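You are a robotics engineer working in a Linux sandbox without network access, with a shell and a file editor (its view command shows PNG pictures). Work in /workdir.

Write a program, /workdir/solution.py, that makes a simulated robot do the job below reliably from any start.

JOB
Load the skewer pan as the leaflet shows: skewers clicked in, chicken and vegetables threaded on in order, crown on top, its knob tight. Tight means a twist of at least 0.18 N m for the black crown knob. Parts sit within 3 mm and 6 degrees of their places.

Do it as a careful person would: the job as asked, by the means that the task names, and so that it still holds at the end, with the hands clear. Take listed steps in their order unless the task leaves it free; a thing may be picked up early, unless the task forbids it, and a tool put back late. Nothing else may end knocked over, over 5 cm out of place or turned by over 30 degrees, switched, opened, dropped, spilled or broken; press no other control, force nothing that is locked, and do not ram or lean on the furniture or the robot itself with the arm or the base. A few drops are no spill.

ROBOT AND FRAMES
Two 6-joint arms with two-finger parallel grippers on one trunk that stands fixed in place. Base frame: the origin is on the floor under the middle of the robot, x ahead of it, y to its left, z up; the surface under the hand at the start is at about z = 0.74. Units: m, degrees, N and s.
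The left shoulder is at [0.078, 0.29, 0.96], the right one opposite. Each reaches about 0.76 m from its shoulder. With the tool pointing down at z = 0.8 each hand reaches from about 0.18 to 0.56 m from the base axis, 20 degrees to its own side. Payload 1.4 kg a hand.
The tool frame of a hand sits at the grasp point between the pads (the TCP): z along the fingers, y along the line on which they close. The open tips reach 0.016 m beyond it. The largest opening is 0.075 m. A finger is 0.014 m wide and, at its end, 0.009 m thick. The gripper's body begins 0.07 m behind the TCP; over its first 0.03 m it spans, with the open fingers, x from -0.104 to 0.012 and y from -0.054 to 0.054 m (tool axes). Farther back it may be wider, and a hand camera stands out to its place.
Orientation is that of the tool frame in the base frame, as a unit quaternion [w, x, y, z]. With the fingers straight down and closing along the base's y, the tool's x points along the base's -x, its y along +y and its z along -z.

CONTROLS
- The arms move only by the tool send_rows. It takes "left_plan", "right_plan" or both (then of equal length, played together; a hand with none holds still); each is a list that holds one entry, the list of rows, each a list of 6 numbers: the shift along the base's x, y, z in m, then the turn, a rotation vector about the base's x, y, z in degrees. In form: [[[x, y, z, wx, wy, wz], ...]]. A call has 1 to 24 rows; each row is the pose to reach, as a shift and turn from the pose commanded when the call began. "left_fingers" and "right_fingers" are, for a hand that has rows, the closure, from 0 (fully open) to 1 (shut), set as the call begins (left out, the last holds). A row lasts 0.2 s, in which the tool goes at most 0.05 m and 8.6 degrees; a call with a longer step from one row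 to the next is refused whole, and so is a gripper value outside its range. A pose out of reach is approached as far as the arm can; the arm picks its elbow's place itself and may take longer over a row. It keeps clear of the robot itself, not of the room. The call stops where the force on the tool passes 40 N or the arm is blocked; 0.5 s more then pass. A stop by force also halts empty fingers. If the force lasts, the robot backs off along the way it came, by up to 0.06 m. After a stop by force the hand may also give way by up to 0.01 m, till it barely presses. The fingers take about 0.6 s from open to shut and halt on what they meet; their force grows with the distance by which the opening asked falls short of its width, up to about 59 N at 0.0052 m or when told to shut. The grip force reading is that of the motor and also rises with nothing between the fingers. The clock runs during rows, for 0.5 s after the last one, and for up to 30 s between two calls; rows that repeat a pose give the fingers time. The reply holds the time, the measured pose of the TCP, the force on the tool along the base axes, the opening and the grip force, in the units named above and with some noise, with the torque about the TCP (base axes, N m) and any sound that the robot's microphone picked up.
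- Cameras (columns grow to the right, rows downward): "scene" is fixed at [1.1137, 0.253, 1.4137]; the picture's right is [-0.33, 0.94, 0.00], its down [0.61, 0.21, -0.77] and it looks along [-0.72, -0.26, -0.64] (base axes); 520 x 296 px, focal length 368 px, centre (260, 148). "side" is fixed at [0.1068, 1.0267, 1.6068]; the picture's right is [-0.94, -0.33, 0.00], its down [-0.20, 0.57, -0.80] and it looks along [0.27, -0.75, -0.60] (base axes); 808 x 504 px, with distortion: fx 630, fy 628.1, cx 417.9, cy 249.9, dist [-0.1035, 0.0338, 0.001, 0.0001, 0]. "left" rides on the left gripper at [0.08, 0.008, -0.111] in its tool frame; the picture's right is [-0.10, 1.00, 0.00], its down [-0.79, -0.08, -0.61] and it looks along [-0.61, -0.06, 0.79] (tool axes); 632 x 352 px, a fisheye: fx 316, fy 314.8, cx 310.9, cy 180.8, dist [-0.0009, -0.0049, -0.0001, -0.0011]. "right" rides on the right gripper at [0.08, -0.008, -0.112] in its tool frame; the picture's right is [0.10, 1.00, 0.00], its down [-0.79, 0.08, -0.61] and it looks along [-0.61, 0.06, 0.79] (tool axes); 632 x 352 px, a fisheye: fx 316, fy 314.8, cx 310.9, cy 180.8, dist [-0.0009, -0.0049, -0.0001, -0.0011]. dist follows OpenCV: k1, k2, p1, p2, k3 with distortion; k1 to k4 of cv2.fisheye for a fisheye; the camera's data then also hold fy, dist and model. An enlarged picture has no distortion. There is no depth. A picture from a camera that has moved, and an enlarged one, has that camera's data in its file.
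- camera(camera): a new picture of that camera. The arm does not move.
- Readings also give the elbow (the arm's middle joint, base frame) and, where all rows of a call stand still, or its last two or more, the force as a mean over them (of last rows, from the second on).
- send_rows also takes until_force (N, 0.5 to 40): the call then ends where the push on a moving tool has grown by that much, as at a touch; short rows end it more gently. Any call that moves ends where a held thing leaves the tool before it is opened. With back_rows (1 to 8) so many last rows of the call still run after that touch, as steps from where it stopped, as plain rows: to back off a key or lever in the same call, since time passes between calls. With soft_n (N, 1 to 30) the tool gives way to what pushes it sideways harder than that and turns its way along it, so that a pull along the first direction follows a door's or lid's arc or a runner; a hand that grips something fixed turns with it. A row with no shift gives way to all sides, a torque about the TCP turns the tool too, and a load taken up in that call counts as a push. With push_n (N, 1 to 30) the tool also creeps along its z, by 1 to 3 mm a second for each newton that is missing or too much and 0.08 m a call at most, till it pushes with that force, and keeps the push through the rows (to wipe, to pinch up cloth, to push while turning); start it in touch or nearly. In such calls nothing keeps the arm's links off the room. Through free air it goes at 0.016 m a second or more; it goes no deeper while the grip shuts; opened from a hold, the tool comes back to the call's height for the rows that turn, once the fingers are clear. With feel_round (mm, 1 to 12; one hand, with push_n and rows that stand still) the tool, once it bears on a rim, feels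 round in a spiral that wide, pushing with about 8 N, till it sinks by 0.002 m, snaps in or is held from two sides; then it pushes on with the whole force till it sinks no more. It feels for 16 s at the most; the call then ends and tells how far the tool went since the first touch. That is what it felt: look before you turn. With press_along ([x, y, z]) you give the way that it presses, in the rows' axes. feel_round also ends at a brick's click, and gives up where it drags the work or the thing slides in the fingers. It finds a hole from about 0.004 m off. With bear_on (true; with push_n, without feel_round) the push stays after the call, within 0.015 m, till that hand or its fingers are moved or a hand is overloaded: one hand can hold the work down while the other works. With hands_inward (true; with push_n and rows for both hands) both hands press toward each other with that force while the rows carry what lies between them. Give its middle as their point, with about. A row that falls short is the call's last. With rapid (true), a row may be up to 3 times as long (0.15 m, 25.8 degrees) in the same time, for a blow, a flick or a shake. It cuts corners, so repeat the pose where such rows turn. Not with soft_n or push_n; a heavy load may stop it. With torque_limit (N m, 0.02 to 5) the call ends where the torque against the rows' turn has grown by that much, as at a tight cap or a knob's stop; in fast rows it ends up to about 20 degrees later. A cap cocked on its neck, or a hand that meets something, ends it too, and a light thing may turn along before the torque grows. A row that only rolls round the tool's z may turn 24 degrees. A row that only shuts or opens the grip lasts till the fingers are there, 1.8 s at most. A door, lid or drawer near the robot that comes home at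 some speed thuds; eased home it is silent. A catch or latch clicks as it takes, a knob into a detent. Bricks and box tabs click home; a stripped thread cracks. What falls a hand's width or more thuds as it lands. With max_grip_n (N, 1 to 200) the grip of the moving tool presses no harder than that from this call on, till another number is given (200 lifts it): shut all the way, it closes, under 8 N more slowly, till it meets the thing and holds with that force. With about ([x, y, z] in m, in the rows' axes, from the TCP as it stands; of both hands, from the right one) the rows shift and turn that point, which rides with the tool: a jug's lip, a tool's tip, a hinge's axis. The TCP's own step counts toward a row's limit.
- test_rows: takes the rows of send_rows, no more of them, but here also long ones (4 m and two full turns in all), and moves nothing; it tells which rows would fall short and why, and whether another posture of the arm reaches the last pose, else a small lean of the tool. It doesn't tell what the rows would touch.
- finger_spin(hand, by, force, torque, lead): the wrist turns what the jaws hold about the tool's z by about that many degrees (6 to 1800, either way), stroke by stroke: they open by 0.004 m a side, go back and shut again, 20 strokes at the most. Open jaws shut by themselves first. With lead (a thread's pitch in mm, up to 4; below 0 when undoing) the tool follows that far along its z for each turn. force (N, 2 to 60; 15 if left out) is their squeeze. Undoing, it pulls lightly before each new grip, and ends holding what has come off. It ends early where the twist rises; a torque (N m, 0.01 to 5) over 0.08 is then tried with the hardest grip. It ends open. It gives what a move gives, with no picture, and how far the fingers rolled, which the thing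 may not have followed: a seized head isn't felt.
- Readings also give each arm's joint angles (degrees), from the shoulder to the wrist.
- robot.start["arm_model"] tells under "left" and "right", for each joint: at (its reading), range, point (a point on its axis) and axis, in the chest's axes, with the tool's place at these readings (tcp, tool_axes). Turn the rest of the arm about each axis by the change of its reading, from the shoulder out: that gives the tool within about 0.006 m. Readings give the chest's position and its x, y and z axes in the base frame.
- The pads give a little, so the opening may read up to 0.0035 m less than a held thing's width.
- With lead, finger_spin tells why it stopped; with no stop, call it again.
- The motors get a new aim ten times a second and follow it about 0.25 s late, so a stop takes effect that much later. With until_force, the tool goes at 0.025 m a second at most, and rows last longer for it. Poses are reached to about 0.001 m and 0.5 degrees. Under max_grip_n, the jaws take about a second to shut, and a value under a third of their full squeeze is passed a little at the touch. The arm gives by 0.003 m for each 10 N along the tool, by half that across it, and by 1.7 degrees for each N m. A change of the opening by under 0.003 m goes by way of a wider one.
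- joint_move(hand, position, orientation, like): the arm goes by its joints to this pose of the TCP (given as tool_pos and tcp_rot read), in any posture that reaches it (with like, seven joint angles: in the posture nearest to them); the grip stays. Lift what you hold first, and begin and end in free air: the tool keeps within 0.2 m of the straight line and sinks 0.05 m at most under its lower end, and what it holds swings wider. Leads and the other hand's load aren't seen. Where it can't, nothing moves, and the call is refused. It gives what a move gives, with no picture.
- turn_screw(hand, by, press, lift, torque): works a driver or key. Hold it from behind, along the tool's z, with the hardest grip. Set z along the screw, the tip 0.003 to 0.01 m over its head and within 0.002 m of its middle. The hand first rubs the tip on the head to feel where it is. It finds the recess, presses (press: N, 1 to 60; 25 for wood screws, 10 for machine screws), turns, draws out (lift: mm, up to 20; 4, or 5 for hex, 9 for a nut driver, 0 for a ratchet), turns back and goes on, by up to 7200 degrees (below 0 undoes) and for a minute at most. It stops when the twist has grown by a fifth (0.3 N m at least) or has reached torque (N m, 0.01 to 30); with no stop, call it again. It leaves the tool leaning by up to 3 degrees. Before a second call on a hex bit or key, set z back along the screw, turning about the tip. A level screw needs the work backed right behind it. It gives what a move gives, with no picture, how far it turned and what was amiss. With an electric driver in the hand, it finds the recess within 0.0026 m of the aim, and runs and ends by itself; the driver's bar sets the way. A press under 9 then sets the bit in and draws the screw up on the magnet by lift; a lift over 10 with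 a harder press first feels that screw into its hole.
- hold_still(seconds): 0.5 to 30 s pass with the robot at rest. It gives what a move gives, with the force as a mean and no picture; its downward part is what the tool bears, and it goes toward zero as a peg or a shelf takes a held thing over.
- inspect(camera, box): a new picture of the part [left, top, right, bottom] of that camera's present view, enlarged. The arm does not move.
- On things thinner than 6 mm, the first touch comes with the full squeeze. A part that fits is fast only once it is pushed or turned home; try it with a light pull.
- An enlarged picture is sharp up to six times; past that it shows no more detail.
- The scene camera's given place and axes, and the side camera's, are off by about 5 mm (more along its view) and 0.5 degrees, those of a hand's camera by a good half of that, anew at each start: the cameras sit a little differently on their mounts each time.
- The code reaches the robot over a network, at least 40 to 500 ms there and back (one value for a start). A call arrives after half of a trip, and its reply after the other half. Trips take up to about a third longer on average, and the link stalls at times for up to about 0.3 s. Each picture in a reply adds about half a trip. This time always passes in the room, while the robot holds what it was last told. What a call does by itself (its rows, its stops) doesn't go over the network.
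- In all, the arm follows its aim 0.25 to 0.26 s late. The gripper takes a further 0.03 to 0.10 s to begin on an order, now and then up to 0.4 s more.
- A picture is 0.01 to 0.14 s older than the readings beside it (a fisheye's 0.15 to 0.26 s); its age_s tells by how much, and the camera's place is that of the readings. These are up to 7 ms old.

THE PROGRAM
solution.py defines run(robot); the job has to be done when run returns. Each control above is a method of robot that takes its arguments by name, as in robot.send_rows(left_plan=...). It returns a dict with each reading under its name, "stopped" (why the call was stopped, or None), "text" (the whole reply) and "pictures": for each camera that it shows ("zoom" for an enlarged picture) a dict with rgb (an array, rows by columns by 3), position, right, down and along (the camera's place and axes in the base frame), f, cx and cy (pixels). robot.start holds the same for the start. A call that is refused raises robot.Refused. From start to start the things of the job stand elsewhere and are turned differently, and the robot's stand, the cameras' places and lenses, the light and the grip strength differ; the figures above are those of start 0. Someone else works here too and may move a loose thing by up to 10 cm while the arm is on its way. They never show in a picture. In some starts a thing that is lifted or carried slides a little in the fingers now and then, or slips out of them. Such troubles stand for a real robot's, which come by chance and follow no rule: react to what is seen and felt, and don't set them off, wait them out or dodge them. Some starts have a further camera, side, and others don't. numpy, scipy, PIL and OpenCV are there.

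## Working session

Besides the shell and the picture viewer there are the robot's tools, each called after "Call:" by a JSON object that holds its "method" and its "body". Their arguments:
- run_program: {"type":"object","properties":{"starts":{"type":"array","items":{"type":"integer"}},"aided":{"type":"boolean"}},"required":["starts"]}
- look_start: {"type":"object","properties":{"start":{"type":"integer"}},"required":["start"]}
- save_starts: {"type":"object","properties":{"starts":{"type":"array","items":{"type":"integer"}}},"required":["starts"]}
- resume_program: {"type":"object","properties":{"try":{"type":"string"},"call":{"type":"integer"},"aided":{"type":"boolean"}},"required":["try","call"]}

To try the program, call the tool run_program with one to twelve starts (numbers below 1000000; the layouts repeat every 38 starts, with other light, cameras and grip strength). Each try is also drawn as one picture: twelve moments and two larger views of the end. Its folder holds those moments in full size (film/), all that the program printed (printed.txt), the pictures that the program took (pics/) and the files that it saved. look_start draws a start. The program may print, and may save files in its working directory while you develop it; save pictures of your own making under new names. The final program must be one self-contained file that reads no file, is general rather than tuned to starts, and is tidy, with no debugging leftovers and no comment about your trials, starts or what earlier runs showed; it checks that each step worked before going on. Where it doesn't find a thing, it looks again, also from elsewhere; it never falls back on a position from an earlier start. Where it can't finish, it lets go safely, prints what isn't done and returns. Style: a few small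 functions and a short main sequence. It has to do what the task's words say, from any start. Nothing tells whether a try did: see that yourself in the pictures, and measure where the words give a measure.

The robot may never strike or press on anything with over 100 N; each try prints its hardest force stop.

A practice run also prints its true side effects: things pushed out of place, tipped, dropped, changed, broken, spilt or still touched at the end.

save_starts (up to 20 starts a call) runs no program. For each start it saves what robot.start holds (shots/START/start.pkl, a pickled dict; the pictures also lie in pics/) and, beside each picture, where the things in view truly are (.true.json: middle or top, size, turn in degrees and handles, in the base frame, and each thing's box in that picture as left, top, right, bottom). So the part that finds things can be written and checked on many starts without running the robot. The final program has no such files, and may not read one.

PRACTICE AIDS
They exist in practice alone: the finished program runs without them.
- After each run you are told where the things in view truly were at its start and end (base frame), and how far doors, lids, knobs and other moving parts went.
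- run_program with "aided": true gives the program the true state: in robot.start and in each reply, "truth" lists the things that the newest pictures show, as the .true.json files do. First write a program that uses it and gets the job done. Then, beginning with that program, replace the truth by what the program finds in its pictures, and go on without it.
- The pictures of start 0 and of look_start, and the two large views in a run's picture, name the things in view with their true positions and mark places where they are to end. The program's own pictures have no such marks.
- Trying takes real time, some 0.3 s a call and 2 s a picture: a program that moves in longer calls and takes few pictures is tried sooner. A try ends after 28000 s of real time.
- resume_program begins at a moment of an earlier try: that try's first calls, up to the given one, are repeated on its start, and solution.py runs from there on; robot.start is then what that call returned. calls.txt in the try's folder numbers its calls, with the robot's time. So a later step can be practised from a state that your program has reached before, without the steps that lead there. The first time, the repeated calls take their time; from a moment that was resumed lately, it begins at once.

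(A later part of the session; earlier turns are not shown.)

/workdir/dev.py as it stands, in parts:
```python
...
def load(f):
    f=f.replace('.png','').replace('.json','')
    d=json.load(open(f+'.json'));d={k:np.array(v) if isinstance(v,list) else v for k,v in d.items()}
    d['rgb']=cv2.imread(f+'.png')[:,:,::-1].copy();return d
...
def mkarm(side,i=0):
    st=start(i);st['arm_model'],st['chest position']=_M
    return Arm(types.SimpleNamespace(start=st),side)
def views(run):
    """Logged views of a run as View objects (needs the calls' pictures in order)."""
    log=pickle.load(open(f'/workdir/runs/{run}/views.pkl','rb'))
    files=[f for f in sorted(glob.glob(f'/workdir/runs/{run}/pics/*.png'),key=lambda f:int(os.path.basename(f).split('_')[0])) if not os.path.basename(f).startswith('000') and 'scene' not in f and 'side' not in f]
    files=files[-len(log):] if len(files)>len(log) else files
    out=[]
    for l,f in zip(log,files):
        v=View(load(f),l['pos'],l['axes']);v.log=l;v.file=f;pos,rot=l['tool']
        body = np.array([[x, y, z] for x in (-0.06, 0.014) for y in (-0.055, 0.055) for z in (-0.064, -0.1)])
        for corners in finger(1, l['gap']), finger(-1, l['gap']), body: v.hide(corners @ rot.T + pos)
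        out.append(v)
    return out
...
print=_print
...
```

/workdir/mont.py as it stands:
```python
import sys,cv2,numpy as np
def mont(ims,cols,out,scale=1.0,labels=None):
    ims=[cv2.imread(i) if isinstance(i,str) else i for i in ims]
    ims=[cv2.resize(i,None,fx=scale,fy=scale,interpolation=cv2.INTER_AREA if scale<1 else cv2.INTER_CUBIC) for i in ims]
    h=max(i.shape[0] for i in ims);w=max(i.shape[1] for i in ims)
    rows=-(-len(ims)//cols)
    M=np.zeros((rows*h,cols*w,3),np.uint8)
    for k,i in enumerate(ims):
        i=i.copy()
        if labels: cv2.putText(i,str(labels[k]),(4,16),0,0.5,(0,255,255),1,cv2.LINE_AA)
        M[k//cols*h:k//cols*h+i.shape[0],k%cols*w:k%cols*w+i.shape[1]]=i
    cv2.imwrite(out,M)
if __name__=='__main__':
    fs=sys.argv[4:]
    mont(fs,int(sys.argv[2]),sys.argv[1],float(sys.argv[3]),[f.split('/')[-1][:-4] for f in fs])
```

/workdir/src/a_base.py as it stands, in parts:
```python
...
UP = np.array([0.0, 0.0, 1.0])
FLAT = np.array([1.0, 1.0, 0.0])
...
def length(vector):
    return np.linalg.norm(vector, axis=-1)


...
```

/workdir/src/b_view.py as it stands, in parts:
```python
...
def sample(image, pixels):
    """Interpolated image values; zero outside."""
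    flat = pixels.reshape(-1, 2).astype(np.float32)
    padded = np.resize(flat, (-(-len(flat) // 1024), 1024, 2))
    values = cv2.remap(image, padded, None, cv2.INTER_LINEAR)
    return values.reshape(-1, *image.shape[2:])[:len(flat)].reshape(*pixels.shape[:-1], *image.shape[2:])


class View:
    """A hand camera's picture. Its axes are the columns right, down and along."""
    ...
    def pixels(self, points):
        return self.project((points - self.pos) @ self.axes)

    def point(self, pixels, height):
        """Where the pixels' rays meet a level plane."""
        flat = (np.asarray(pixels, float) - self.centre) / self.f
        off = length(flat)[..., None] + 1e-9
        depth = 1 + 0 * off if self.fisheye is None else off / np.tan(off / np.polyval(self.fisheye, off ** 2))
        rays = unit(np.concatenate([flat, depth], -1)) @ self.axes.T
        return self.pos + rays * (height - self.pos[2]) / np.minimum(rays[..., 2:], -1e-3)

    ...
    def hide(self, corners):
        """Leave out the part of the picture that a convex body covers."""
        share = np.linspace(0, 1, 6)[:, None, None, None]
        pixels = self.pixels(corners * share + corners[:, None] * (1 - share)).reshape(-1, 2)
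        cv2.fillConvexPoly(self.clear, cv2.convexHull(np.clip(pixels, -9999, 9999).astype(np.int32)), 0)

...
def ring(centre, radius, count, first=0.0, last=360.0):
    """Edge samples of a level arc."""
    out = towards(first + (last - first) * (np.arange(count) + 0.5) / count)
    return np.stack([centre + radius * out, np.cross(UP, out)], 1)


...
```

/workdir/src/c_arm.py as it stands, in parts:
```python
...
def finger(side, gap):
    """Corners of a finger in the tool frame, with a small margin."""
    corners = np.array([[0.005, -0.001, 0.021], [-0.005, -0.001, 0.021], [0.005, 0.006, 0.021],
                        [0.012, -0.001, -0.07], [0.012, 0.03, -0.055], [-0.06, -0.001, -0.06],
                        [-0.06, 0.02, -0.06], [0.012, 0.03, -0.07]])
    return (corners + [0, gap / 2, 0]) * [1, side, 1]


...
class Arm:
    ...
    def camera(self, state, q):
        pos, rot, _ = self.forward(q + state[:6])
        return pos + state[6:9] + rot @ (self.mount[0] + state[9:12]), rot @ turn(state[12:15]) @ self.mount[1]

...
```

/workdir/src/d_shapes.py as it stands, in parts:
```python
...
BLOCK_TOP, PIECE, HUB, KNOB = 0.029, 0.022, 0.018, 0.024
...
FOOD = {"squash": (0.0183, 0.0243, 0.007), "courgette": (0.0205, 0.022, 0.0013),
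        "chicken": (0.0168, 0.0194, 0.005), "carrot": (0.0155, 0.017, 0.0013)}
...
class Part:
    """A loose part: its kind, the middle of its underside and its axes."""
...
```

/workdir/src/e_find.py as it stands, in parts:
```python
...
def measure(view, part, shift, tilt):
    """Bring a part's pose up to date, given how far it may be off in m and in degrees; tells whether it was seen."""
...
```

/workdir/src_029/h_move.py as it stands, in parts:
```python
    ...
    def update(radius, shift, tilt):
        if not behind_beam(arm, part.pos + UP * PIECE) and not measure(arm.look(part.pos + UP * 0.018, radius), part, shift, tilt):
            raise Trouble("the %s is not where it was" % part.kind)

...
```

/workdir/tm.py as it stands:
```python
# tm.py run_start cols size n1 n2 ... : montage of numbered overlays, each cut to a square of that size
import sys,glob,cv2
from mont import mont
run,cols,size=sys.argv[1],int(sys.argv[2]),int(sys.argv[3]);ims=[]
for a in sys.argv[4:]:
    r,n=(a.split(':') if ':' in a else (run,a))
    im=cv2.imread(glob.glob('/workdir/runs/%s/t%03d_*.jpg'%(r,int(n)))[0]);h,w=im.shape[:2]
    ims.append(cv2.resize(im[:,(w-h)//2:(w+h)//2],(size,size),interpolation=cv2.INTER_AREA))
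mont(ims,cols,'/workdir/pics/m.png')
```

```bash
cd /workdir; grep -A1 tint runs/040_start26/log.txt | grep -v "^--" | cut -c1-130 | head -70; python tm.py 040_start26 3 420 494 496 502 503 505 526
```

```text
  tint [  6.0  39.7  26.2 128.4] {'cou': 13.4, 'squ': 2.1, 'chi': 16.7, 'car': 8.9}
  [11] squash 0.77 [475.3 127.7 744.0] [-5.1  0.3  0.0]
  tint [10.6  5.8 10.7  5.8] {'cou': 6.0, 'squ': 6.9, 'chi': 2.9, 'car': 5.3}
  [13] chicken 0.29 [679.5  19.7 743.1] [ -7.4 -31.1  -0.0]
  tint [7.9 7.3 7.7 7.8] {'cou': 5.2, 'squ': 6.9, 'chi': 3.2, 'car': 5.5}
  [35] chicken 0.22 [ 699.4 -476.8  743.2] [-0.4 -8.6  0.0]
  tint [9.5 8.3 8.5 7.7] {'cou': 5.3, 'squ': 6.7, 'chi': 3.0, 'car': 5.3}
  [37] chicken 0.14 [ 672.0 -512.7  745.2] [11.7  3.1  0.0]
  tint [7.8 8.7 8.5 8.4] {'cou': 5.1, 'squ': 6.7, 'chi': 3.1, 'car': 5.4}
  [39] chicken 0.40 [ 679.2 -562.7  744.1] [-17.0  30.3   0.1]
  tint [8.4 6.8 8.5 6.4] {'cou': 5.5, 'squ': 6.9, 'chi': 3.2, 'car': 5.5}
  [50] chicken 0.23 [690.4  34.6 743.5] [ -9.5 -21.2   0.0]
  tint [ 3.9  3.8 17.8 29.4] {'cou': 5.7, 'squ': 6.6, 'chi': 4.6, 'car': 5.8}
  peaks board [([0.27, 0.01], 0.24), ([0.24, 0.04], 0.22), ([0.19, -0.17], 0.2)]
  tint [ 1.9 24.5 -0.7 34.8] {'cou': 1.0, 'squ': 5.7, 'chi': 6.2, 'car': 5.8}
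  [66] courgette 0.96 [479.3 287.1 744.1] [ 1.2 -0.9 -0.1]
  tint [22.4  9.0 17.1  5.3] {'cou': 7.9, 'squ': 6.9, 'chi': 1.2, 'car': 4.3}
  [68] chicken 0.73 [553.5 288.0 745.2] [ 0.2  3.4 -0.0]
  tint [  4.4  38.7  26.8 172.6] {'cou': 18.4, 'squ': 3.6, 'chi': 21.8, 'car': 11.5}
  [70] squash 0.89 [604.2 368.3 744.0] [-5.4  5.0 -0.4]
  tint [7.8 5.1 7.7 4.8] {'cou': 5.7, 'squ': 7.2, 'chi': 3.4, 'car': 5.6}
  [72] chicken 0.39 [767.1 254.8 742.6] [-19.3   5.4  -2.8]
  tint [9.2 6.2 8.9 5.7] {'cou': 5.7, 'squ': 6.9, 'chi': 3.1, 'car': 5.4}
  [74] chicken 0.25 [707.5 210.7 745.3] [ 0.7 -4.7 -0.0]
  tint [3.7 4.3 5.6 2.0] {'cou': 5.7, 'squ': 7.5, 'chi': 4.0, 'car': 6.0}
  [76] chicken 0.72 [387.9 464.2 744.7] [3.8 5.1 0.0]
  tint [23.3 24.9  7.0  1.2] {'cou': 6.9, 'squ': 6.2, 'chi': 3.6, 'car': 3.9}
  [78] chicken 0.72 [340.7 398.3 743.5] [-4.3  6.1  0.0]
  tint [16.9 11.3  4.4  0.3] {'cou': 6.3, 'squ': 7.0, 'chi': 2.5, 'car': 4.9}
  [80] chicken 0.59 [280.2 316.3 743.5] [0.6 6.8 0.0]
  tint [22.4 28.1 10.4  4.4] {'cou': 6.7, 'squ': 5.6, 'chi': 4.1, 'car': 3.7}
  [82] carrot 0.96 [347.6 344.0 745.5] [-0.8  3.3  0.0]
  tint [8.5 7.6 8.8 5.7] {'cou': 5.5, 'squ': 6.8, 'chi': 3.1, 'car': 5.4}
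  [84] chicken 0.50 [743.8 245.0 742.0] [ 31.2 -44.8  -0.9]
  tint [  3.4  42.8  26.4 130.1] {'cou': 13.6, 'squ': 2.2, 'chi': 17.3, 'car': 9.1}
  [92] squash 1.00 [499.0 151.5 744.2] [-0.2 -0.6  0.0]
  tint [ 4.3 35.4 12.0 85.3] {'cou': 7.2, 'squ': 2.7, 'chi': 11.7, 'car': 6.8}
  [94] squash 0.82 [298.7 234.2 744.7] [ 0.2 -1.4 -0.0]
  tint [9.8 5.9 9.6 5.5] {'cou': 5.8, 'squ': 6.9, 'chi': 3.0, 'car': 5.4}
  [96] chicken 0.16 [701.5   6.8 742.0] [ -8.4 -21.6  -0.0]
  tint [3.8 3.4 3.8 2.6] {'cou': 5.6, 'squ': 7.7, 'chi': 4.1, 'car': 6.0}
  [98] chicken 0.23 [291.3 296.3 747.2] [-32.6  -5.0   0.0]
  tint [ 7.3 25.7 -5.5 31.3] {'cou': 1.3, 'squ': 6.1, 'chi': 6.0, 'car': 5.4}
  [105] courgette 0.82 [589.7 152.1 744.4] [ 0.8  1.2 -0.0]
  tint [28.2 13.2 13.2  5.3] {'cou': 8.3, 'squ': 7.1, 'chi': 1.1, 'car': 3.8}
  [107] chicken 0.61 [283.5 321.2 745.9] [10.7 -3.4  0.0]
  tint [ 8.5  4.6 21.4 29.3] {'cou': 6.3, 'squ': 6.3, 'chi': 4.1, 'car': 5.4}
  [109] chicken 0.42 [347.7  -9.2 744.4] [-15.0 -18.4   0.8]
  tint [4.9 1.9 5.5 1.4] {'cou': 6.0, 'squ': 7.7, 'chi': 4.1, 'car': 6.0}
  [111] chicken 0.18 [288.0 344.6 745.2] [-16.5 -27.5   0.0]
  tint [ 4.5 18.9 -7.9 29.1] {'cou': 1.8, 'squ': 6.9, 'chi': 5.5, 'car': 5.8}
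  [119] courgette 0.81 [662.5 466.2 744.0] [1.7 1.5 0.0]
  tint [37.3 29.0  4.7 -3.1] {'cou': 9.9, 'squ': 7.8, 'chi': 4.6, 'car': 3.1}
  [121] carrot 0.95 [543.9 453.5 744.1] [ 0.5 -0.9 -0.0]
  tint [27.8 10.7  7.3  0.7] {'cou': 8.2, 'squ': 7.6, 'chi': 1.7, 'car': 4.1}
  [123] chicken 0.60 [278.1 318.7 745.0] [-0.8  0.8  0.2]
  tint [ 3.6 -1.5  3.0 -1.6] {'cou': 6.4, 'squ': 8.3, 'chi': 4.8, 'car': 6.3}
  peaks board [([0.41, 0.37], 0.32), ([0.4, 0.26], 0.29), ([0.36, 0.37], 0.29)]
  tint [7.9 3.4 7.9 3.3] {'cou': 5.9, 'squ': 7.3, 'chi': 3.6, 'car': 5.7}
  [127] chicken 0.29 [688.8   2.0 742.7] [-22.3 -23.8  -4.8]
  tint [2.9 4.2 0.3 1.8] {'cou': 5.4, 'squ': 7.9, 'chi': 4.4, 'car': 6.1}
  [133] chicken 0.31 [ 319.4 -257.9  743.4] [ 11.1 -18.4   3.7]
  tint [10.0  4.9 10.0  4.9] {'cou': 6.0, 'squ': 7.0, 'chi': 3.1, 'car': 5.4}
  [137] chicken 0.23 [690.3  20.1 743.4] [-10.3 -33.9  -1.6]
  tint [8.1 6.7 8.1 6.5] {'cou': 5.4, 'squ': 6.9, 'chi': 3.2, 'car': 5.5}
  [146] chicken 0.28 [697.7  38.9 743.4] [-11.0 -27.7  -0.0]
  tint [ 2.1  3.6 15.0 29.5] {'cou': 5.3, 'squ': 6.7, 'chi': 4.8, 'car': 6.0}
  peaks board [([0.28, -0.03], 0.28), ([0.32, -0.06], 0.27), ([0.27, 0.03], 0.25)]
  tint [7.7 4.5 8.2 4.7] {'cou': 5.7, 'squ': 7.2, 'chi': 3.4, 'car': 5.6}
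  [152] chicken 0.39 [764.1 250.6 742.0] [-9.9 11.6 -2.9]
```

View /workdir/pics/m.png

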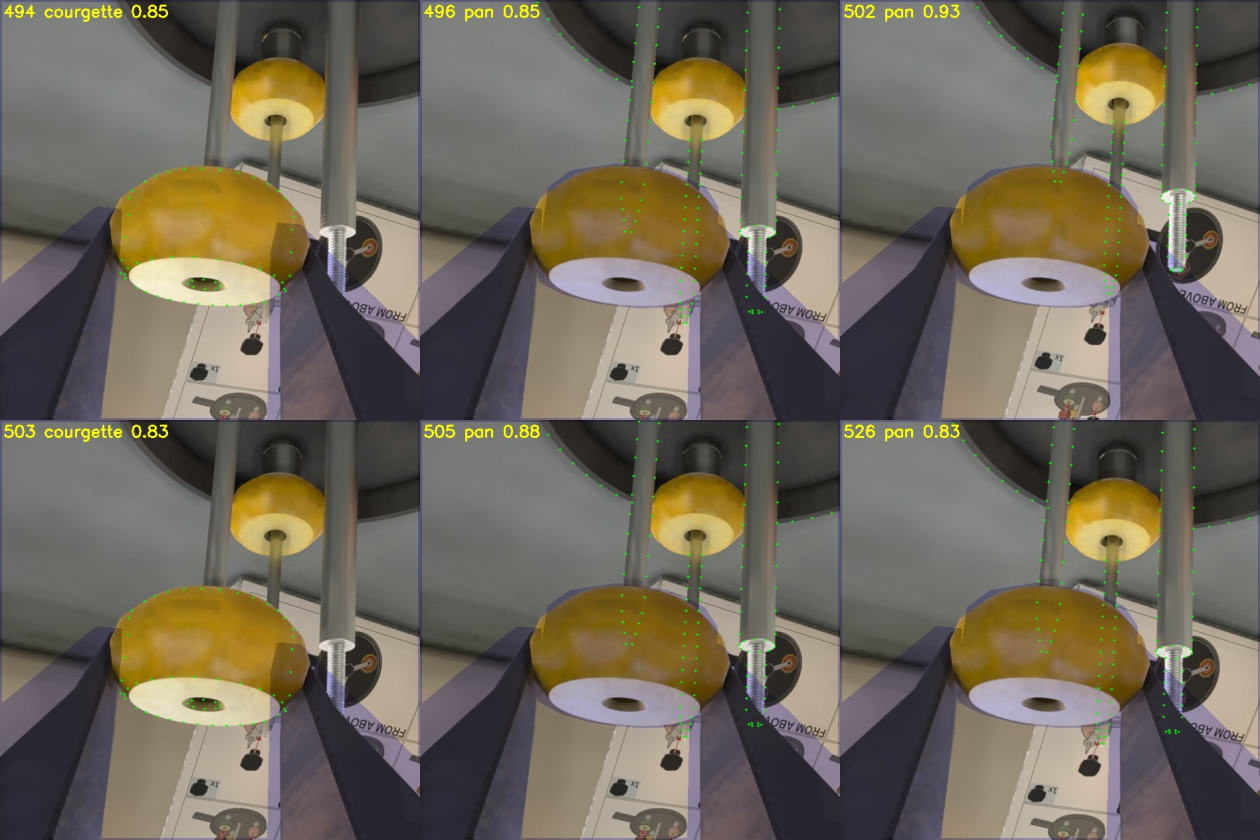

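```bash
cd /workdir; grep -A1 tint runs/040_start26/log.txt | grep -v "^--" | cut -c1-130 | paste - - | awk '{for(i=1;i<=NF;i++) if($i ~ /^(courgette|squash|chicken|carrot)$/ && $(i+1)>0.55) {print; break}}' | sed -E 's/\{.*\}//' | cut -c1-120 | sed -n 17,50p; python tm.py 040_start26 4 320 76 78 80 82 94 105 119 121
```

```text
  tint [  1.6  44.4  22.1 148.8] 	  [231] squash 1.00 [495.2 145.4 744.5] [-0.7 -0.2  0.0]
  tint [25.4  9.2  9.8  6.1] 	  [233] chicken 0.79 [550.0 287.4 745.1] [0.7 5.6 0.7]
  tint [16.3 10.3 20.6  9.3] 	  [235] chicken 0.70 [385.2 463.3 744.9] [2.7 2.6 0.0]
  tint [25.4 29.9  8.4  2.3] 	  [239] carrot 0.95 [340.0 399.6 745.6] [1.4 4.2 0.0]
  tint [26.8 12.4 16.5  5.3] 	  [243] chicken 0.59 [279.2 317.4 744.2] [ 4.5 -2.1 -0.0]
  tint [35.0 34.3 12.3  5.1] 	  [245] carrot 0.96 [344.6 345.2 745.5] [-0.2  3.0  0.0]
  tint [  5.5  25.0 -10.3  36.9] 	  [252] courgette 0.80 [590.1 150.7 744.4] [-0.3  1.3 -0.0]
  tint [ 6.0 20.9 -6.4 30.6] 	  [255] courgette 0.71 [662.0 463.8 744.3] [-0.5  1.2  0.0]
  tint [  6.9  35.1  29.2 139.0] 	  [257] squash 0.79 [600.2 373.5 744.4] [-0.2  1.7  0.0]
  tint [41.3 29.3 21.5  5.0] 	  [259] carrot 0.95 [543.7 452.4 744.5] [ 0.6 -0.2 -0.0]
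  tint [ 3.1 28.7  5.8 62.8] 	  [261] courgette 0.75 [295.7 231.2 744.1] [10.0  1.2 -0.3]
  [539] courgette 0.82 [603.9 148.9 743.7] [0.0 3.0 0.0]	  tint [10.5 27.3 14.9 29.1] 
  [559] squash 0.79 [303.3  58.9 743.7] [-0.0 -0.9 -0.0]	  tint [ 9.0 27.2 11.0 27.8] 
  [570] courgette 0.96 [478.9 288.7 744.8] [ 3.0 -7.5  0.0]	  tint [  4.0  38.6  28.5 180.0] 
  [572] squash 0.80 [602.4 370.9 743.3] [-0.7  3.3  0.0]	  tint [30.5  8.4  7.8  2.4] 
  [574] chicken 0.87 [550.3 290.7 744.1] [ 6.3  2.4 -0.5]	  tint [11.1  5.3 10.5  5.4] 
  [578] carrot 0.91 [545.3 450.4 745.6] [ 4.8 -1.3  0.0]	  tint [8.7 3.6 9.0 4.0] 
  [582] chicken 0.72 [338.9 399.5 744.9] [-9.1  1.9  0.4]	  tint [11.1  7.2  9.5  4.6] 
  [587] chicken 0.65 [280.2 322.2 745.1] [-0.9 18.8  1.7]	  tint [9.9 4.5 9.8 4.5] 
  [593] chicken 0.67 [282.6 321.2 744.9] [  6.4 -12.1   0.1]	  tint [43.3 43.9 10.2  5.8] 
  [595] carrot 0.96 [348.5 348.7 745.7] [ 1.5 -0.5 -0.0]	  tint [ 4.7 17.6 -6.6 25.2] 
  [598] courgette 0.73 [659.7 466.3 744.3] [1.5 2.0 0.0]	  tint [ 3.8 -2.3  2.3 -3.3] 
  [936] squash 0.71 [602.5 369.5 743.5] [-2.1  1.9 -0.0]	  tint [11.7  7.6 11.0  6.9] 
  [942] chicken 0.64 [280.2 319.8 743.2] [ -2.7 -20.6  -1.6]	  tint [11.0  8.7 11.1  7.1] 
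  [1047] squash 0.70 [602.6 370.5 743.0] [-0.3  2.3  0.0]	  tint [11.7  9.2 11.1  9.0] 
  [1063] chicken 0.61 [278.0 321.4 745.0] [ 3.5 23.8 -1.8]	  tint [6.6 4.8 6.9 5.1] 
  [1069] chicken 0.62 [277.3 320.4 745.8] [1.3 3.7 0.0]	  tint [ 3.4 26.7  8.5 28.6] 
  [1174] squash 0.86 [604.5 369.2 743.7] [-3.0  2.0  0.0]	  tint [11.7  5.9 11.1  4.9] 
  [1197] chicken 0.67 [280.4 323.8 745.3] [11.0 -0.6 -0.0]	  tint [ 8.2 26.1 13.7 28.7] 
  [1268] chicken 0.58 [751.5 267.8 747.4] [-24.3  37.4  -0.5]	  tint [11.5 28.2 16.5 30.2] 
  [1317] chicken 0.65 [280.8 319.1 743.4] [-5.1 -7.5  0.1]	  tint [10.6  9.9 11.1  7.9] 
  [1326] squash 0.80 [600.8 371.5 744.1] [-0.8  1.6  0.0]	  tint [ 0.5 24.8  4.7 27.6] 
```

View /workdir/pics/m.png

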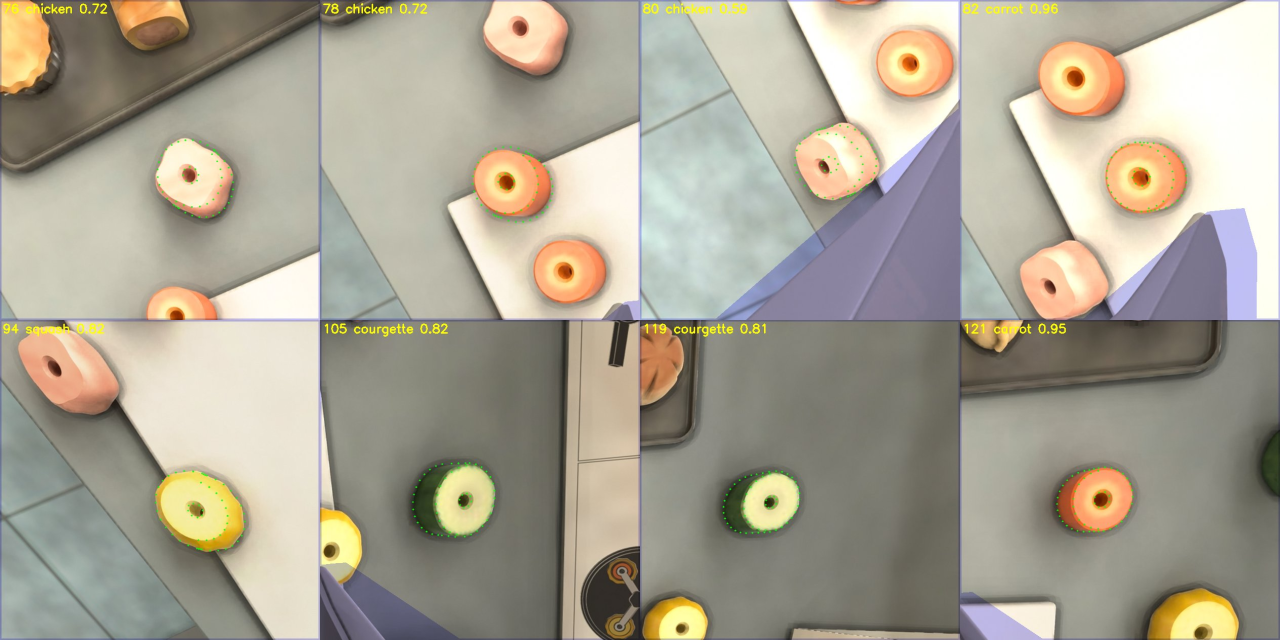

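```bash
cd /workdir; ls runs/040_start26/pics | wc -l; ls runs/040_start26/pics | head -8; df -h /workdir | tail -1; cat > mkset.py <<'E'
from dev import *
import sys
out=[]
for run in sys.argv[2:]:
    try: log=pickle.load(open(f'/workdir/runs/{run}/views.pkl','rb'))
    except Exception as e: print(run,e);continue
    files=[f for f in sorted(glob.glob(f'/workdir/runs/{run}/pics/*.png'),key=lambda f:int(os.path.basename(f).split('_')[0])) if not os.path.basename(f).startswith('000') and 'scene' not in f and 'side' not in f]
    if len(files)!=len(log): print(run,'mismatch',len(files),len(log));continue
    grey={};n=0
    for k,(l,f) in enumerate(zip(log,files)):
        if not l['zoom']: grey[l['side']]=(l,f);continue
        if l['gap']<.05 and l['pos'][2]<1.03 or not l['truth']: continue
        d=json.load(open(f.replace('.png','.json')))
        T=[t for t in l['truth'] if t['name'].split()[0] in FOOD and t['centre'][2]<.77]
        if not T: continue
        d['rgb']=np.zeros((632,632,3),np.uint8);v=View({k:np.array(x) if isinstance(x,list) else x for k,x in d.items()},l['pos'],l['axes'])
        c=v.point([316,316],.767)
        t=min(T,key=lambda t:length((np.array(t['centre'])-c)*FLAT))
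        if length((np.array(t['centre'])-c)*FLAT)>.022: continue
        far=l['pos'][2]>1.0
        if not far and k%3: continue
        v=View(load(f),l['pos'],l['axes']);pos,rot=l['tool']
        for corners in finger(1,l['gap']),finger(-1,l['gap']): v.hide(corners@rot.T+pos)
        kind=t['name'].split()[0];p=Part(kind,(c if far else np.array(t['centre'])+UP*.011)-UP*PIECE)
        if not(measure(v,p,.004,15 if far else 5) and p.support>.55): continue
        gl,gf=grey[l['side']];w=View(load(gf),gl['pos'],gl['axes']);pos,rot=gl['tool']
        body = np.array([[x, y, z] for x in (-0.06, 0.014) for y in (-0.055, 0.055) for z in (-0.064, -0.1)])
        for corners in finger(1,gl['gap']),finger(-1,gl['gap']),body: w.hide(corners@rot.T+pos)
        g=np.median(w.rgb[w.clear>.5],0)+1
        out.append(dict(run=run,f=f,kind=kind,far=far,pos=p.pos,rot=p.rot,c=c,log={k:l[k] for k in('pos','axes','tool','gap','side')},grey=g,sup=p.support));n+=1
    print(run,n,flush=True)
pickle.dump(out,open(sys.argv[1],'wb'))
E
R=($(cd runs; ls -d 029_* 033_* 040_*)); (python mkset.py setA.pkl ${R[@]:0:18} > a.log &  python mkset.py setB.pkl ${R[@]:18} > b.log; wait); cat a.log b.log | tr '\n' ';'
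```

```text
1884
000_left.json
000_left.png
000_right.json
000_right.png
000_scene.json
000_scene.png
000_side.json
000_side.png
/dev/vda        252G   11G   72G  13% /
029_start1 56;029_start10 28;029_start11 39;029_start12 32;029_start13 55;029_start3 8;029_start4 37;029_start5 34;029_start6 53;029_start7 39;029_start8 15;029_start9 57;033_start0 33;033_start14 48;033_start15 50;033_start16 43;033_start17 55;033_start18 37;033_start19 45;033_start2 45;033_start20 38;033_start21 54;033_start22 51;033_start23 40;040_start17 53;040_start18 35;040_start20 54;040_start24 39;040_start25 50;040_start26 51;040_start27 43;040_start28 44;040_start29 39;040_start31 45;040_start32 51;040_start33 37;
```

```bash
cd /workdir; cat > cls0.py <<'E'
from dev import *
S=pickle.load(open('setA.pkl','rb'))+pickle.load(open('setB.pkl','rb'))
for s in S:
    l=s['log'];v=View(load(s['f']),l['pos'],l['axes']);pos,rot=l['tool']
    for corners in finger(1,l['gap']),finger(-1,l['gap']): v.hide(corners@rot.T+pos)
    top=s['c'] if s['far'] else s['pos']+s['rot'][:,2]*PIECE
    if s['far']:
        top=v.point(v.pixels(s['pos']+s['rot'][:,2]*PIECE),.767)+np.random.randn(3)*[.001,.001,0]
    s['top']=top
    px=v.pixels(top[None])[0];r=.034*v.f[0]/length(top-v.pos)
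    M=np.array([[r/40,0,px[0]-r],[0,r/40,px[1]-r]])
    s['patch']=cv2.warpAffine(cv2.GaussianBlur(v.rgb,(0,0),max(r/90,.3)),M,(80,80),flags=cv2.INTER_LINEAR|cv2.WARP_INVERSE_MAP)
    s['clear']=cv2.warpAffine(v.clear,M,(80,80),flags=cv2.INTER_LINEAR|cv2.WARP_INVERSE_MAP)
    v.rgb=s['patch'];v.clear=s['clear'];v.f=v.f*40/r;v.centre=(v.centre-px)*40/r+40;v.gradients={};s['v']=vars(v)
pickle.dump(S,open('set.pkl','wb'));print(len(S))
rows=[]
for k in FOOD:
    T=[s for s in S if s['kind']==k];np.random.seed(0);T=[T[i] for i in np.random.permutation(len(T))[:32]]
    rows+=[np.hstack([s['patch'] for s in T[:16]]),np.hstack([s['patch'] for s in T[16:]])]
cv2.imwrite('pics/m.png',np.vstack(rows)[:,:,::-1])
E
python cls0.py
```

```text
1533
```

View /workdir/pics/m.png

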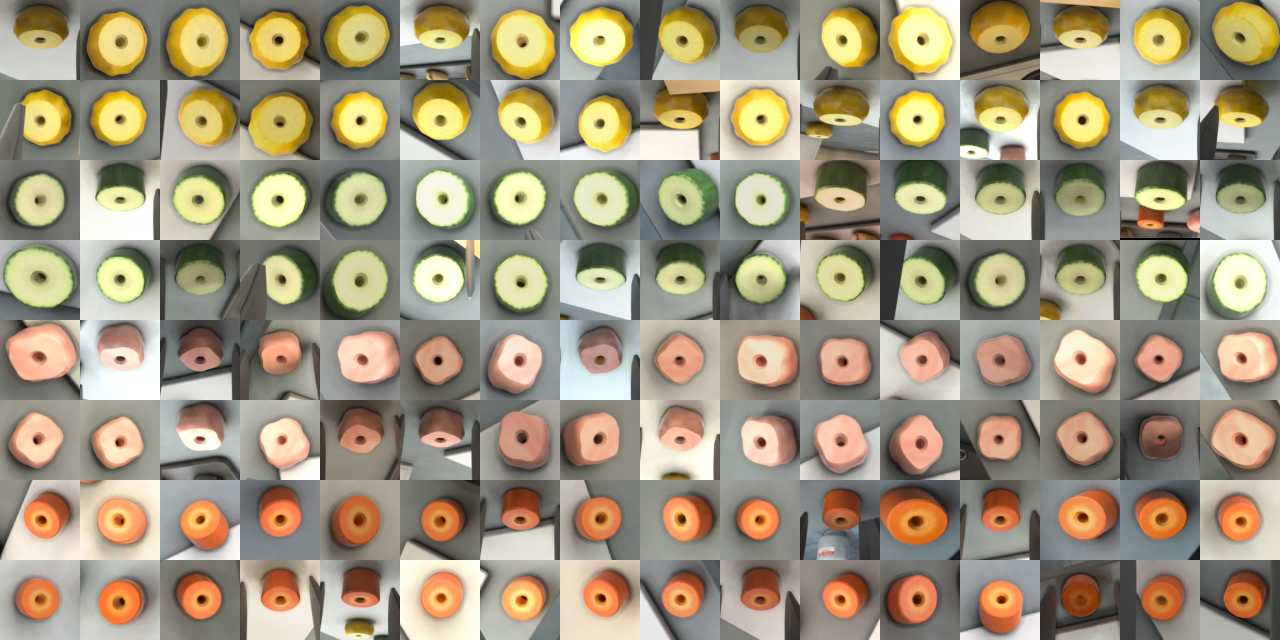

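```bash
cd /workdir; cat > cls1.py <<'E'
from dev import *
S=pickle.load(open('set.pkl','rb'))
def mk(s):
    v=View.__new__(View);vars(v).update(s['v']);return v
def feat(s,P=(5,92),w=.8):
    v=mk(s);top=s['top']
    pts=np.vstack([ring(top-UP*d,r,24)[:,0] for r,d in ((.007,0),(.011,0),(.015,.002),(.018,.006),(.021,.008))])
    px=v.pixels(pts);px=px[sample(v.clear,px)>.5]
    t=-np.diff(np.log((sample(v.rgb,px)+5.0)/s['grey']**w))
    return np.r_[np.percentile(t[:,0],P),np.percentile(t[:,1],P[1])]
K=list(FOOD);y=np.array([K.index(s['kind']) for s in S]);far=np.array([s['far'] for s in S])
for P,w in product([(5,85),(5,92),(10,80)],(.6,.8,1)):
    F=np.array([feat(s,P,w) for s in S])
    M=np.array([F[y==k].mean(0) for k in range(4)]);D=np.array([F[y==k].std(0) for k in range(4)])
    d=length((F[:,None]-M)/D);own=d[np.arange(len(y)),y];d2=d.copy();d2[np.arange(len(y)),y]=99;m=d2.min(1)-own
    print(P,w,'wrong',(m<0).sum(),'margin<1',(m<1).sum(),'min',np.sort(m)[:6],'own max',np.sort(own)[-4:])
    if P==(5,85) and w==.8:
        print(M,D,sep='\n');im=np.zeros((500,1000,3),np.uint8);col=[(0,255,255),(0,255,0),(200,200,255),(0,120,255)]
        for f,k,fa in zip(F,y,far):
            cv2.circle(im,(int(50+f[1]*350),int(480-f[2]*200)),2,col[k],-1 if fa else 1);cv2.circle(im,(int(750+f[0]*350),int(480-f[2]*200)),2,col[k],-1 if fa else 1)
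        W=np.hstack([S[i]['patch'] for i in np.argsort(m)[:12]])[:,:,::-1];im=np.vstack([im,np.pad(W,((0,0),(0,40),(0,0)))]);cv2.imwrite('pics/m.png',im)
E
python cls1.py
```

```text
(5, 85) 0.6 wrong 0 margin<1 8 min [0.39 0.55 0.57 0.58 0.59 0.66] own max [4.91 5.07 5.75 7.63]
(5, 85) 0.8 wrong 0 margin<1 7 min [0.60 0.61 0.63 0.71 0.72 0.85] own max [4.68 4.96 6.23 7.64]
[[ 0.05  0.22  1.18]
 [-0.18  0.02  0.34]
 [ 0.04  0.33  0.11]
 [ 0.01  0.63  0.56]]
[[0.04 0.04 0.18]
 [0.07 0.03 0.05]
 [0.06 0.06 0.03]
 [0.03 0.09 0.18]]
(5, 85) 1 wrong 0 margin<1 11 min [0.14 0.69 0.75 0.83 0.86 0.89] own max [4.84 5.01 6.29 7.59]
(5, 92) 0.6 wrong 0 margin<1 1 min [0.58 1.07 1.09 1.31 1.49 1.59] own max [5.47 5.65 6.14 6.94]
(5, 92) 0.8 wrong 0 margin<1 3 min [0.51 0.78 0.90 1.43 1.58 1.58] own max [5.21 5.65 6.71 6.95]
(5, 92) 1 wrong 0 margin<1 3 min [0.22 0.53 0.89 1.38 1.42 1.67] own max [5.39 5.68 6.70 6.91]
(10, 80) 0.6 wrong 5 margin<1 12 min [-0.93 -0.72 -0.45 -0.28 -0.06  0.15] own max [4.93 5.14 5.33 8.22]
(10, 80) 0.8 wrong 1 margin<1 18 min [-0.59  0.01  0.16  0.17  0.26  0.27] own max [4.74 5.29 5.39 8.19]
(10, 80) 1 wrong 2 margin<1 26 min [-0.43 -0.12  0.15  0.18  0.33  0.35] own max [4.94 4.96 5.56 8.11]
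```

View /workdir/pics/m.png

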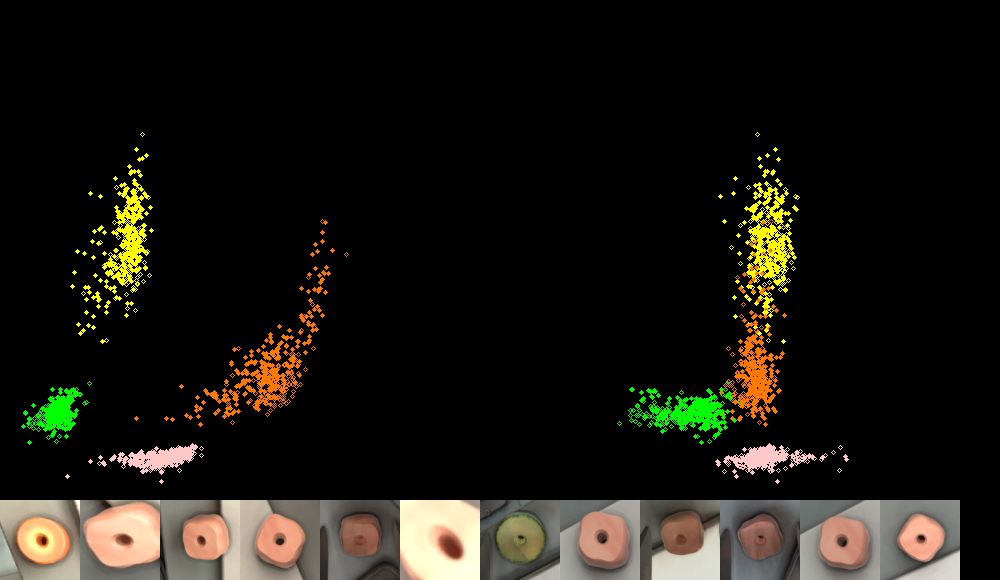

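```bash
cd /workdir; cat > cls2.py <<'E'
exec(open('cls1.py').read().split('for P,w in')[0])
for P in 88,92,95:
    F=np.array([feat(s,(5,P),.8) for s in S])[:,1:]
    print(P)
    for k in range(4):
        f=F[y==k];print('  ',K[k],'red',np.percentile(f[:,0],[0,.5,2,50,99.5,100]),'yellow',np.percentile(f[:,1],[0,.5,50,99.5,100]),'ratio',np.percentile(f[:,1]/f[:,0],[0,100]))
E
python cls2.py; python tm.py 040_start32 3 420 243 245 329; grep -n "TROUB" -B3 runs/040_start32/log.txt | sed -n 11,40p | cut -c1-130
```

```text
88
   squash red [0.09 0.09 0.12 0.24 0.29 0.30] yellow [0.74 0.80 1.30 1.88 2.83] ratio [ 3.57 13.01]
   courgette red [-0.07 -0.07 -0.06  0.03  0.10  0.12] yellow [0.21 0.24 0.35 0.48 0.49] ratio [   nan 271.25]
   chicken red [0.09 0.16 0.21 0.35 0.43 0.44] yellow [-0.00  0.04  0.11  0.17  0.17] ratio [-0.01  0.75]
   carrot red [0.26 0.40 0.45 0.65 0.80 0.87] yellow [0.30 0.31 0.53 1.32 1.41] ratio [0.57 1.78]
92
   squash red [0.12 0.13 0.15 0.25 0.31 0.32] yellow [0.87 0.91 1.50 2.31 3.03] ratio [ 4.14 10.67]
   courgette red [-0.07 -0.07 -0.05  0.03  0.10  0.13] yellow [0.25 0.28 0.39 0.53 0.54] ratio [-372753.09        nan]
   chicken red [0.15 0.22 0.26 0.36 0.43 0.45] yellow [-0.00  0.04  0.12  0.17  0.18] ratio [-0.00  0.54]
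   carrot red [0.29 0.43 0.49 0.68 0.82 0.88] yellow [0.32 0.33 0.56 1.43 1.50] ratio [0.56 1.85]
95
   squash red [0.14 0.17 0.19 0.26 0.31 0.33] yellow [1.03 1.09 1.71 2.56 3.09] ratio [ 4.35 12.01]
   courgette red [-0.07 -0.07 -0.05  0.03  0.11  0.13] yellow [0.28 0.29 0.42 0.56 0.59] ratio [-2557.44      nan]
   chicken red [0.18 0.26 0.30 0.38 0.45 0.46] yellow [0.00 0.05 0.13 0.18 0.19] ratio [0.01 0.50]
   carrot red [0.35 0.47 0.52 0.70 0.83 0.89] yellow [0.33 0.36 0.60 1.47 1.56] ratio [0.58 1.91]
1122-STEP tight 2012.3
1123-plan tighten 60 [(20, 29)]
1124-  [678] pan 0.11 [506.9 -49.4 740.5] [   0.1    0.0 -122.3]
1125:TROUBLE Looking again, as the pan is not where it was
--
1147-STEP tight 2085.6
1148-plan tighten 60 [(25, 29)]
1149-  [694] pan 0.29 [511.1 -52.6 740.3] [   0.0    0.0 -121.0]
1150:TROUBLE Looking again, as the pan is not where it was
--
1175-STEP tight 2168.4
1176-plan tighten 60 [(20, 29)]
1177-  [711] pan 0.19 [516.5 -48.7 743.3] [   0.9   -0.1 -121.7]
1178:TROUBLE Looking again, as the pan is not where it was
--
1191-STEP tight 2203.3
1192-plan tighten 60 [(15, 29)]
1193-  [719] pan 0.09 [501.5 -48.6 741.6] [   0.1   -0.0 -122.2]
1194:TROUBLE Looking again, as the pan is not where it was
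--
1205-STEP tight 2239.1
1206-plan tighten 60 [(25, 29)]
1207-  [727] pan 0.21 [507.7 -45.5 737.4] [  -0.7    0.2 -120.6]
1208:TROUBLE Looking again, as the pan is not where it was/workdir/cls2.py:6: RuntimeWarning: divide by zero encountered in divide
  f=F[y==k];print('  ',K[k],'red',np.percentile(f[:,0],[0,.5,2,50,99.5,100]),'yellow',np.percentile(f[:,1],[0,.5,50,99.5,100]),'ratio',np.percentile(f[:,1]/f[:,0],[0,100]))
numpy/lib/_function_base_impl.py:4673: RuntimeWarning: invalid value encountered in multiply
  lerp_interpolation = asanyarray(add(a, diff_b_a * t, out=out))
numpy/lib/_function_base_impl.py:4671: RuntimeWarning: invalid value encountered in subtract
  diff_b_a = subtract(b, a)
```

View /workdir/pics/m.png

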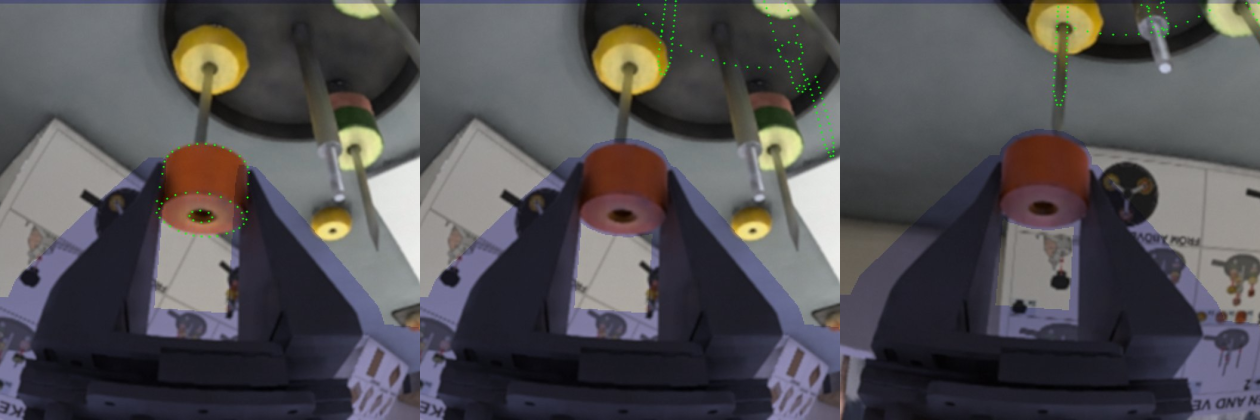

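```bash
cd /workdir; cat > mv.py <<'E'
from dev import *
import sys
for run in sys.argv[1:]:
    log=pickle.load(open(f'/workdir/runs/{run}/views.pkl','rb'))
    files=[f for f in sorted(glob.glob(f'/workdir/runs/{run}/pics/*.json'),key=lambda f:int(os.path.basename(f).split('_')[0])) if not os.path.basename(f).startswith('000') and 'scene' not in f and 'side' not in f and 'true' not in f]
    A={s:mkarm(s) for s in('left','right')};D=[]
    for l,f in zip(log,files):
        d=json.load(open(f));a=A[l['side']];p,r=a.camera(np.zeros(18),l['q']-l['state'][:6])
        D.append(length(p-np.array(d['position']))*1000)
    D=np.array(D);print(run,len(log),len(files),'median %.1f'%np.median(D),[(log[i]['n'],round(D[i])) for i in np.nonzero(D>np.median(D)+6)[0]][:20])
E
python mv.py 040_start32 040_start31 040_start26 040_start28; head -3 runs/040_start32/calls.txt; awk '$0 ~ /79[3-9]\.|80[0-3]\./' runs/040_start32/calls.txt | cut -c1-150 | head
```

```text
040_start32 425 425 median 3.2 [(1025, 10)]
040_start31 593 593 median 3.1 []
040_start26 938 938 median 2.9 []
040_start28 315 315 median 3.0 []
1 3.7 s send_rows
2 9.3 s send_rows
3 10.7 s send_rows
362 793.7 s send_rows
363 796.2 s send_rows
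364 801.8 s send_rows
365 802.0 s camera
826 1793.6 s send_rows
827 1796.2 s send_rows
828 1796.5 s inspect
829 1799.5 s send_rows
830 1799.8 s inspect
831 1802.8 s send_rows
```

```bash
cd /workdir; sed -n 1112,1150p runs/040_start32/log.txt | cut -c1-150; python tm.py 040_start32 3 420 677 678 694 711 719 727; cat tm.py
```

```text
  hold t 1995.4 off [-0.1  1.4  8.5] tilt [-0.0  0.0] in hand [ 4.8 -1.2 24.6] F [14.7, 7.6, 4.3] gap 0.0315
  [674] knob 0.82 [507.7 -52.5 910.6] [-0.0 -0.0 88.6]
  [675] pan 0.58 [507.7 -52.6 740.0] [   0.0   -0.0 -122.2]
  hold t 1998.6 off [-0.0  0.1  7.6] tilt [-0.0  0.0] in hand [ 4.7 -1.2 24.7] F [14.0, 7.5, 3.0] gap 0.0315
  [676] knob 0.90 [507.6 -52.9 900.3] [ 0.6 -2.1 89.1]
  [677] pan 0.64 [507.4 -52.2 739.7] [  -0.0    0.0 -122.2]
  hold t 2001.4 off [ 0.1 -0.6 -2.5] tilt [-1.0 -1.7] in hand [ 5.0 -1.2 23.7] F [13.0, 6.0, 3.4] gap 0.0315
  hold t 2003.6 off [ 0.5 -1.4  4.8] tilt [-0.4 -1.3] in hand [ 5.0 -1.2 23.7] F [-14.1, -7.8, -1.8] gap 0.0315
  hold t 2006.8 off [-1.2 -1.4  5.2] tilt [-1.3 -0.5] in hand [ 5.0 -1.2 23.7] F [-10.6, -8.4, -1.6] gap 0.0315
  hold t 2008.3 off [-1.6 -1.9  5.7] tilt [-0.5 -0.0] in hand [ 5.0 -1.2 23.7] F [-10.8, -7.0, -6.3] gap 0.0315
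STEP tight 2012.3
plan tighten 60 [(20, 29)]
  [678] pan 0.11 [506.9 -49.4 740.5] [   0.1    0.0 -122.3]
TROUBLE Looking again, as the pan is not where it was
  peaks pan [([0.47, -0.08], 0.39), ([0.45, -0.01], 0.32), ([0.43, -0.01], 0.31)]
  [679] spot 0.49 [492.8 -61.5 710.8] [  -0.6   -0.4 -121.6]
  [680] pan 0.35 [475.0 -70.8 736.9] [  -1.0    0.0 -120.9]
  [681] pan 0.16 [480.1 -63.2 740.3] [   0.8   -0.0 -120.7]
  [682] pan 0.22 [479.8 -60.2 750.9] [   1.6   -0.4 -120.7]
  [683] pan 0.15 [482.3 -68.6 739.7] [   0.3    0.0 -121.1]
  [684] pan 0.18 [479.5 -68.3 741.3] [   0.2   -0.0 -121.0]
  [685] pan 0.16 [478.4 -66.3 740.9] [   0.2    0.1 -120.8]
  peaks pan []
  peaks pan [([0.51, -0.04], 0.48), ([0.52, -0.11], 0.21), ([0.5, -0.11], 0.21)]
  [686] spot 0.44 [508.4 -39.6 732.3] [   2.4    2.3 -121.9]
  peaks pan [([0.52, -0.05], 0.49), ([0.47, 0.01], 0.28), ([0.5, 0.01], 0.25)]
  [687] spot 0.50 [519.7 -44.6 738.3] [   4.0    0.9 -122.0]
  [688] pan 0.50 [517.3 -45.9 737.0] [   0.4    0.8 -121.2]
  [689] pan 0.33 [519.2 -56.5 740.0] [  -0.5   -0.6 -121.4]
  [690] pan 0.50 [520.1 -49.0 750.0] [   0.8    0.3 -121.7]
  [691] pan 0.37 [511.7 -47.7 739.4] [  -0.3    0.2 -120.5]
  [692] pan 0.41 [514.8 -47.8 741.5] [   0.3    0.1 -120.4]
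  [693] pan 0.48 [513.8 -49.5 739.3] [  -0.0    0.0 -120.6]
  votes [3.2 0.0 0.3] t 2085.6 p [ 380.6 -105.6 1001.5] F [-6.6, -6.5, -4.0] gap 0.0495 []
PARTS 1 ['boar 0.77 t0 [427.0 269.0]']
STEP tight 2085.6
plan tighten 60 [(25, 29)]
  [694] pan 0.29 [511.1 -52.6 740.3] [   0.0    0.0 -121.0]
TROUBLE Looking again, as the pan is not where it was
# tm.py run_start cols size n1 n2 ... : montage of numbered overlays, each cut to a square of that size
import sys,glob,cv2
from mont import mont
run,cols,size=sys.argv[1],int(sys.argv[2]),int(sys.argv[3]);ims=[]
for a in sys.argv[4:]:
    r,n=(a.split(':') if ':' in a else (run,a))
    im=cv2.imread(glob.glob('/workdir/runs/%s/t%03d_*.jpg'%(r,int(n)))[0]);h,w=im.shape[:2]
    ims.append(cv2.resize(im[:,(w-h)//2:(w+h)//2],(size,size),interpolation=cv2.INTER_AREA))
mont(ims,cols,'/workdir/pics/m.png')
```

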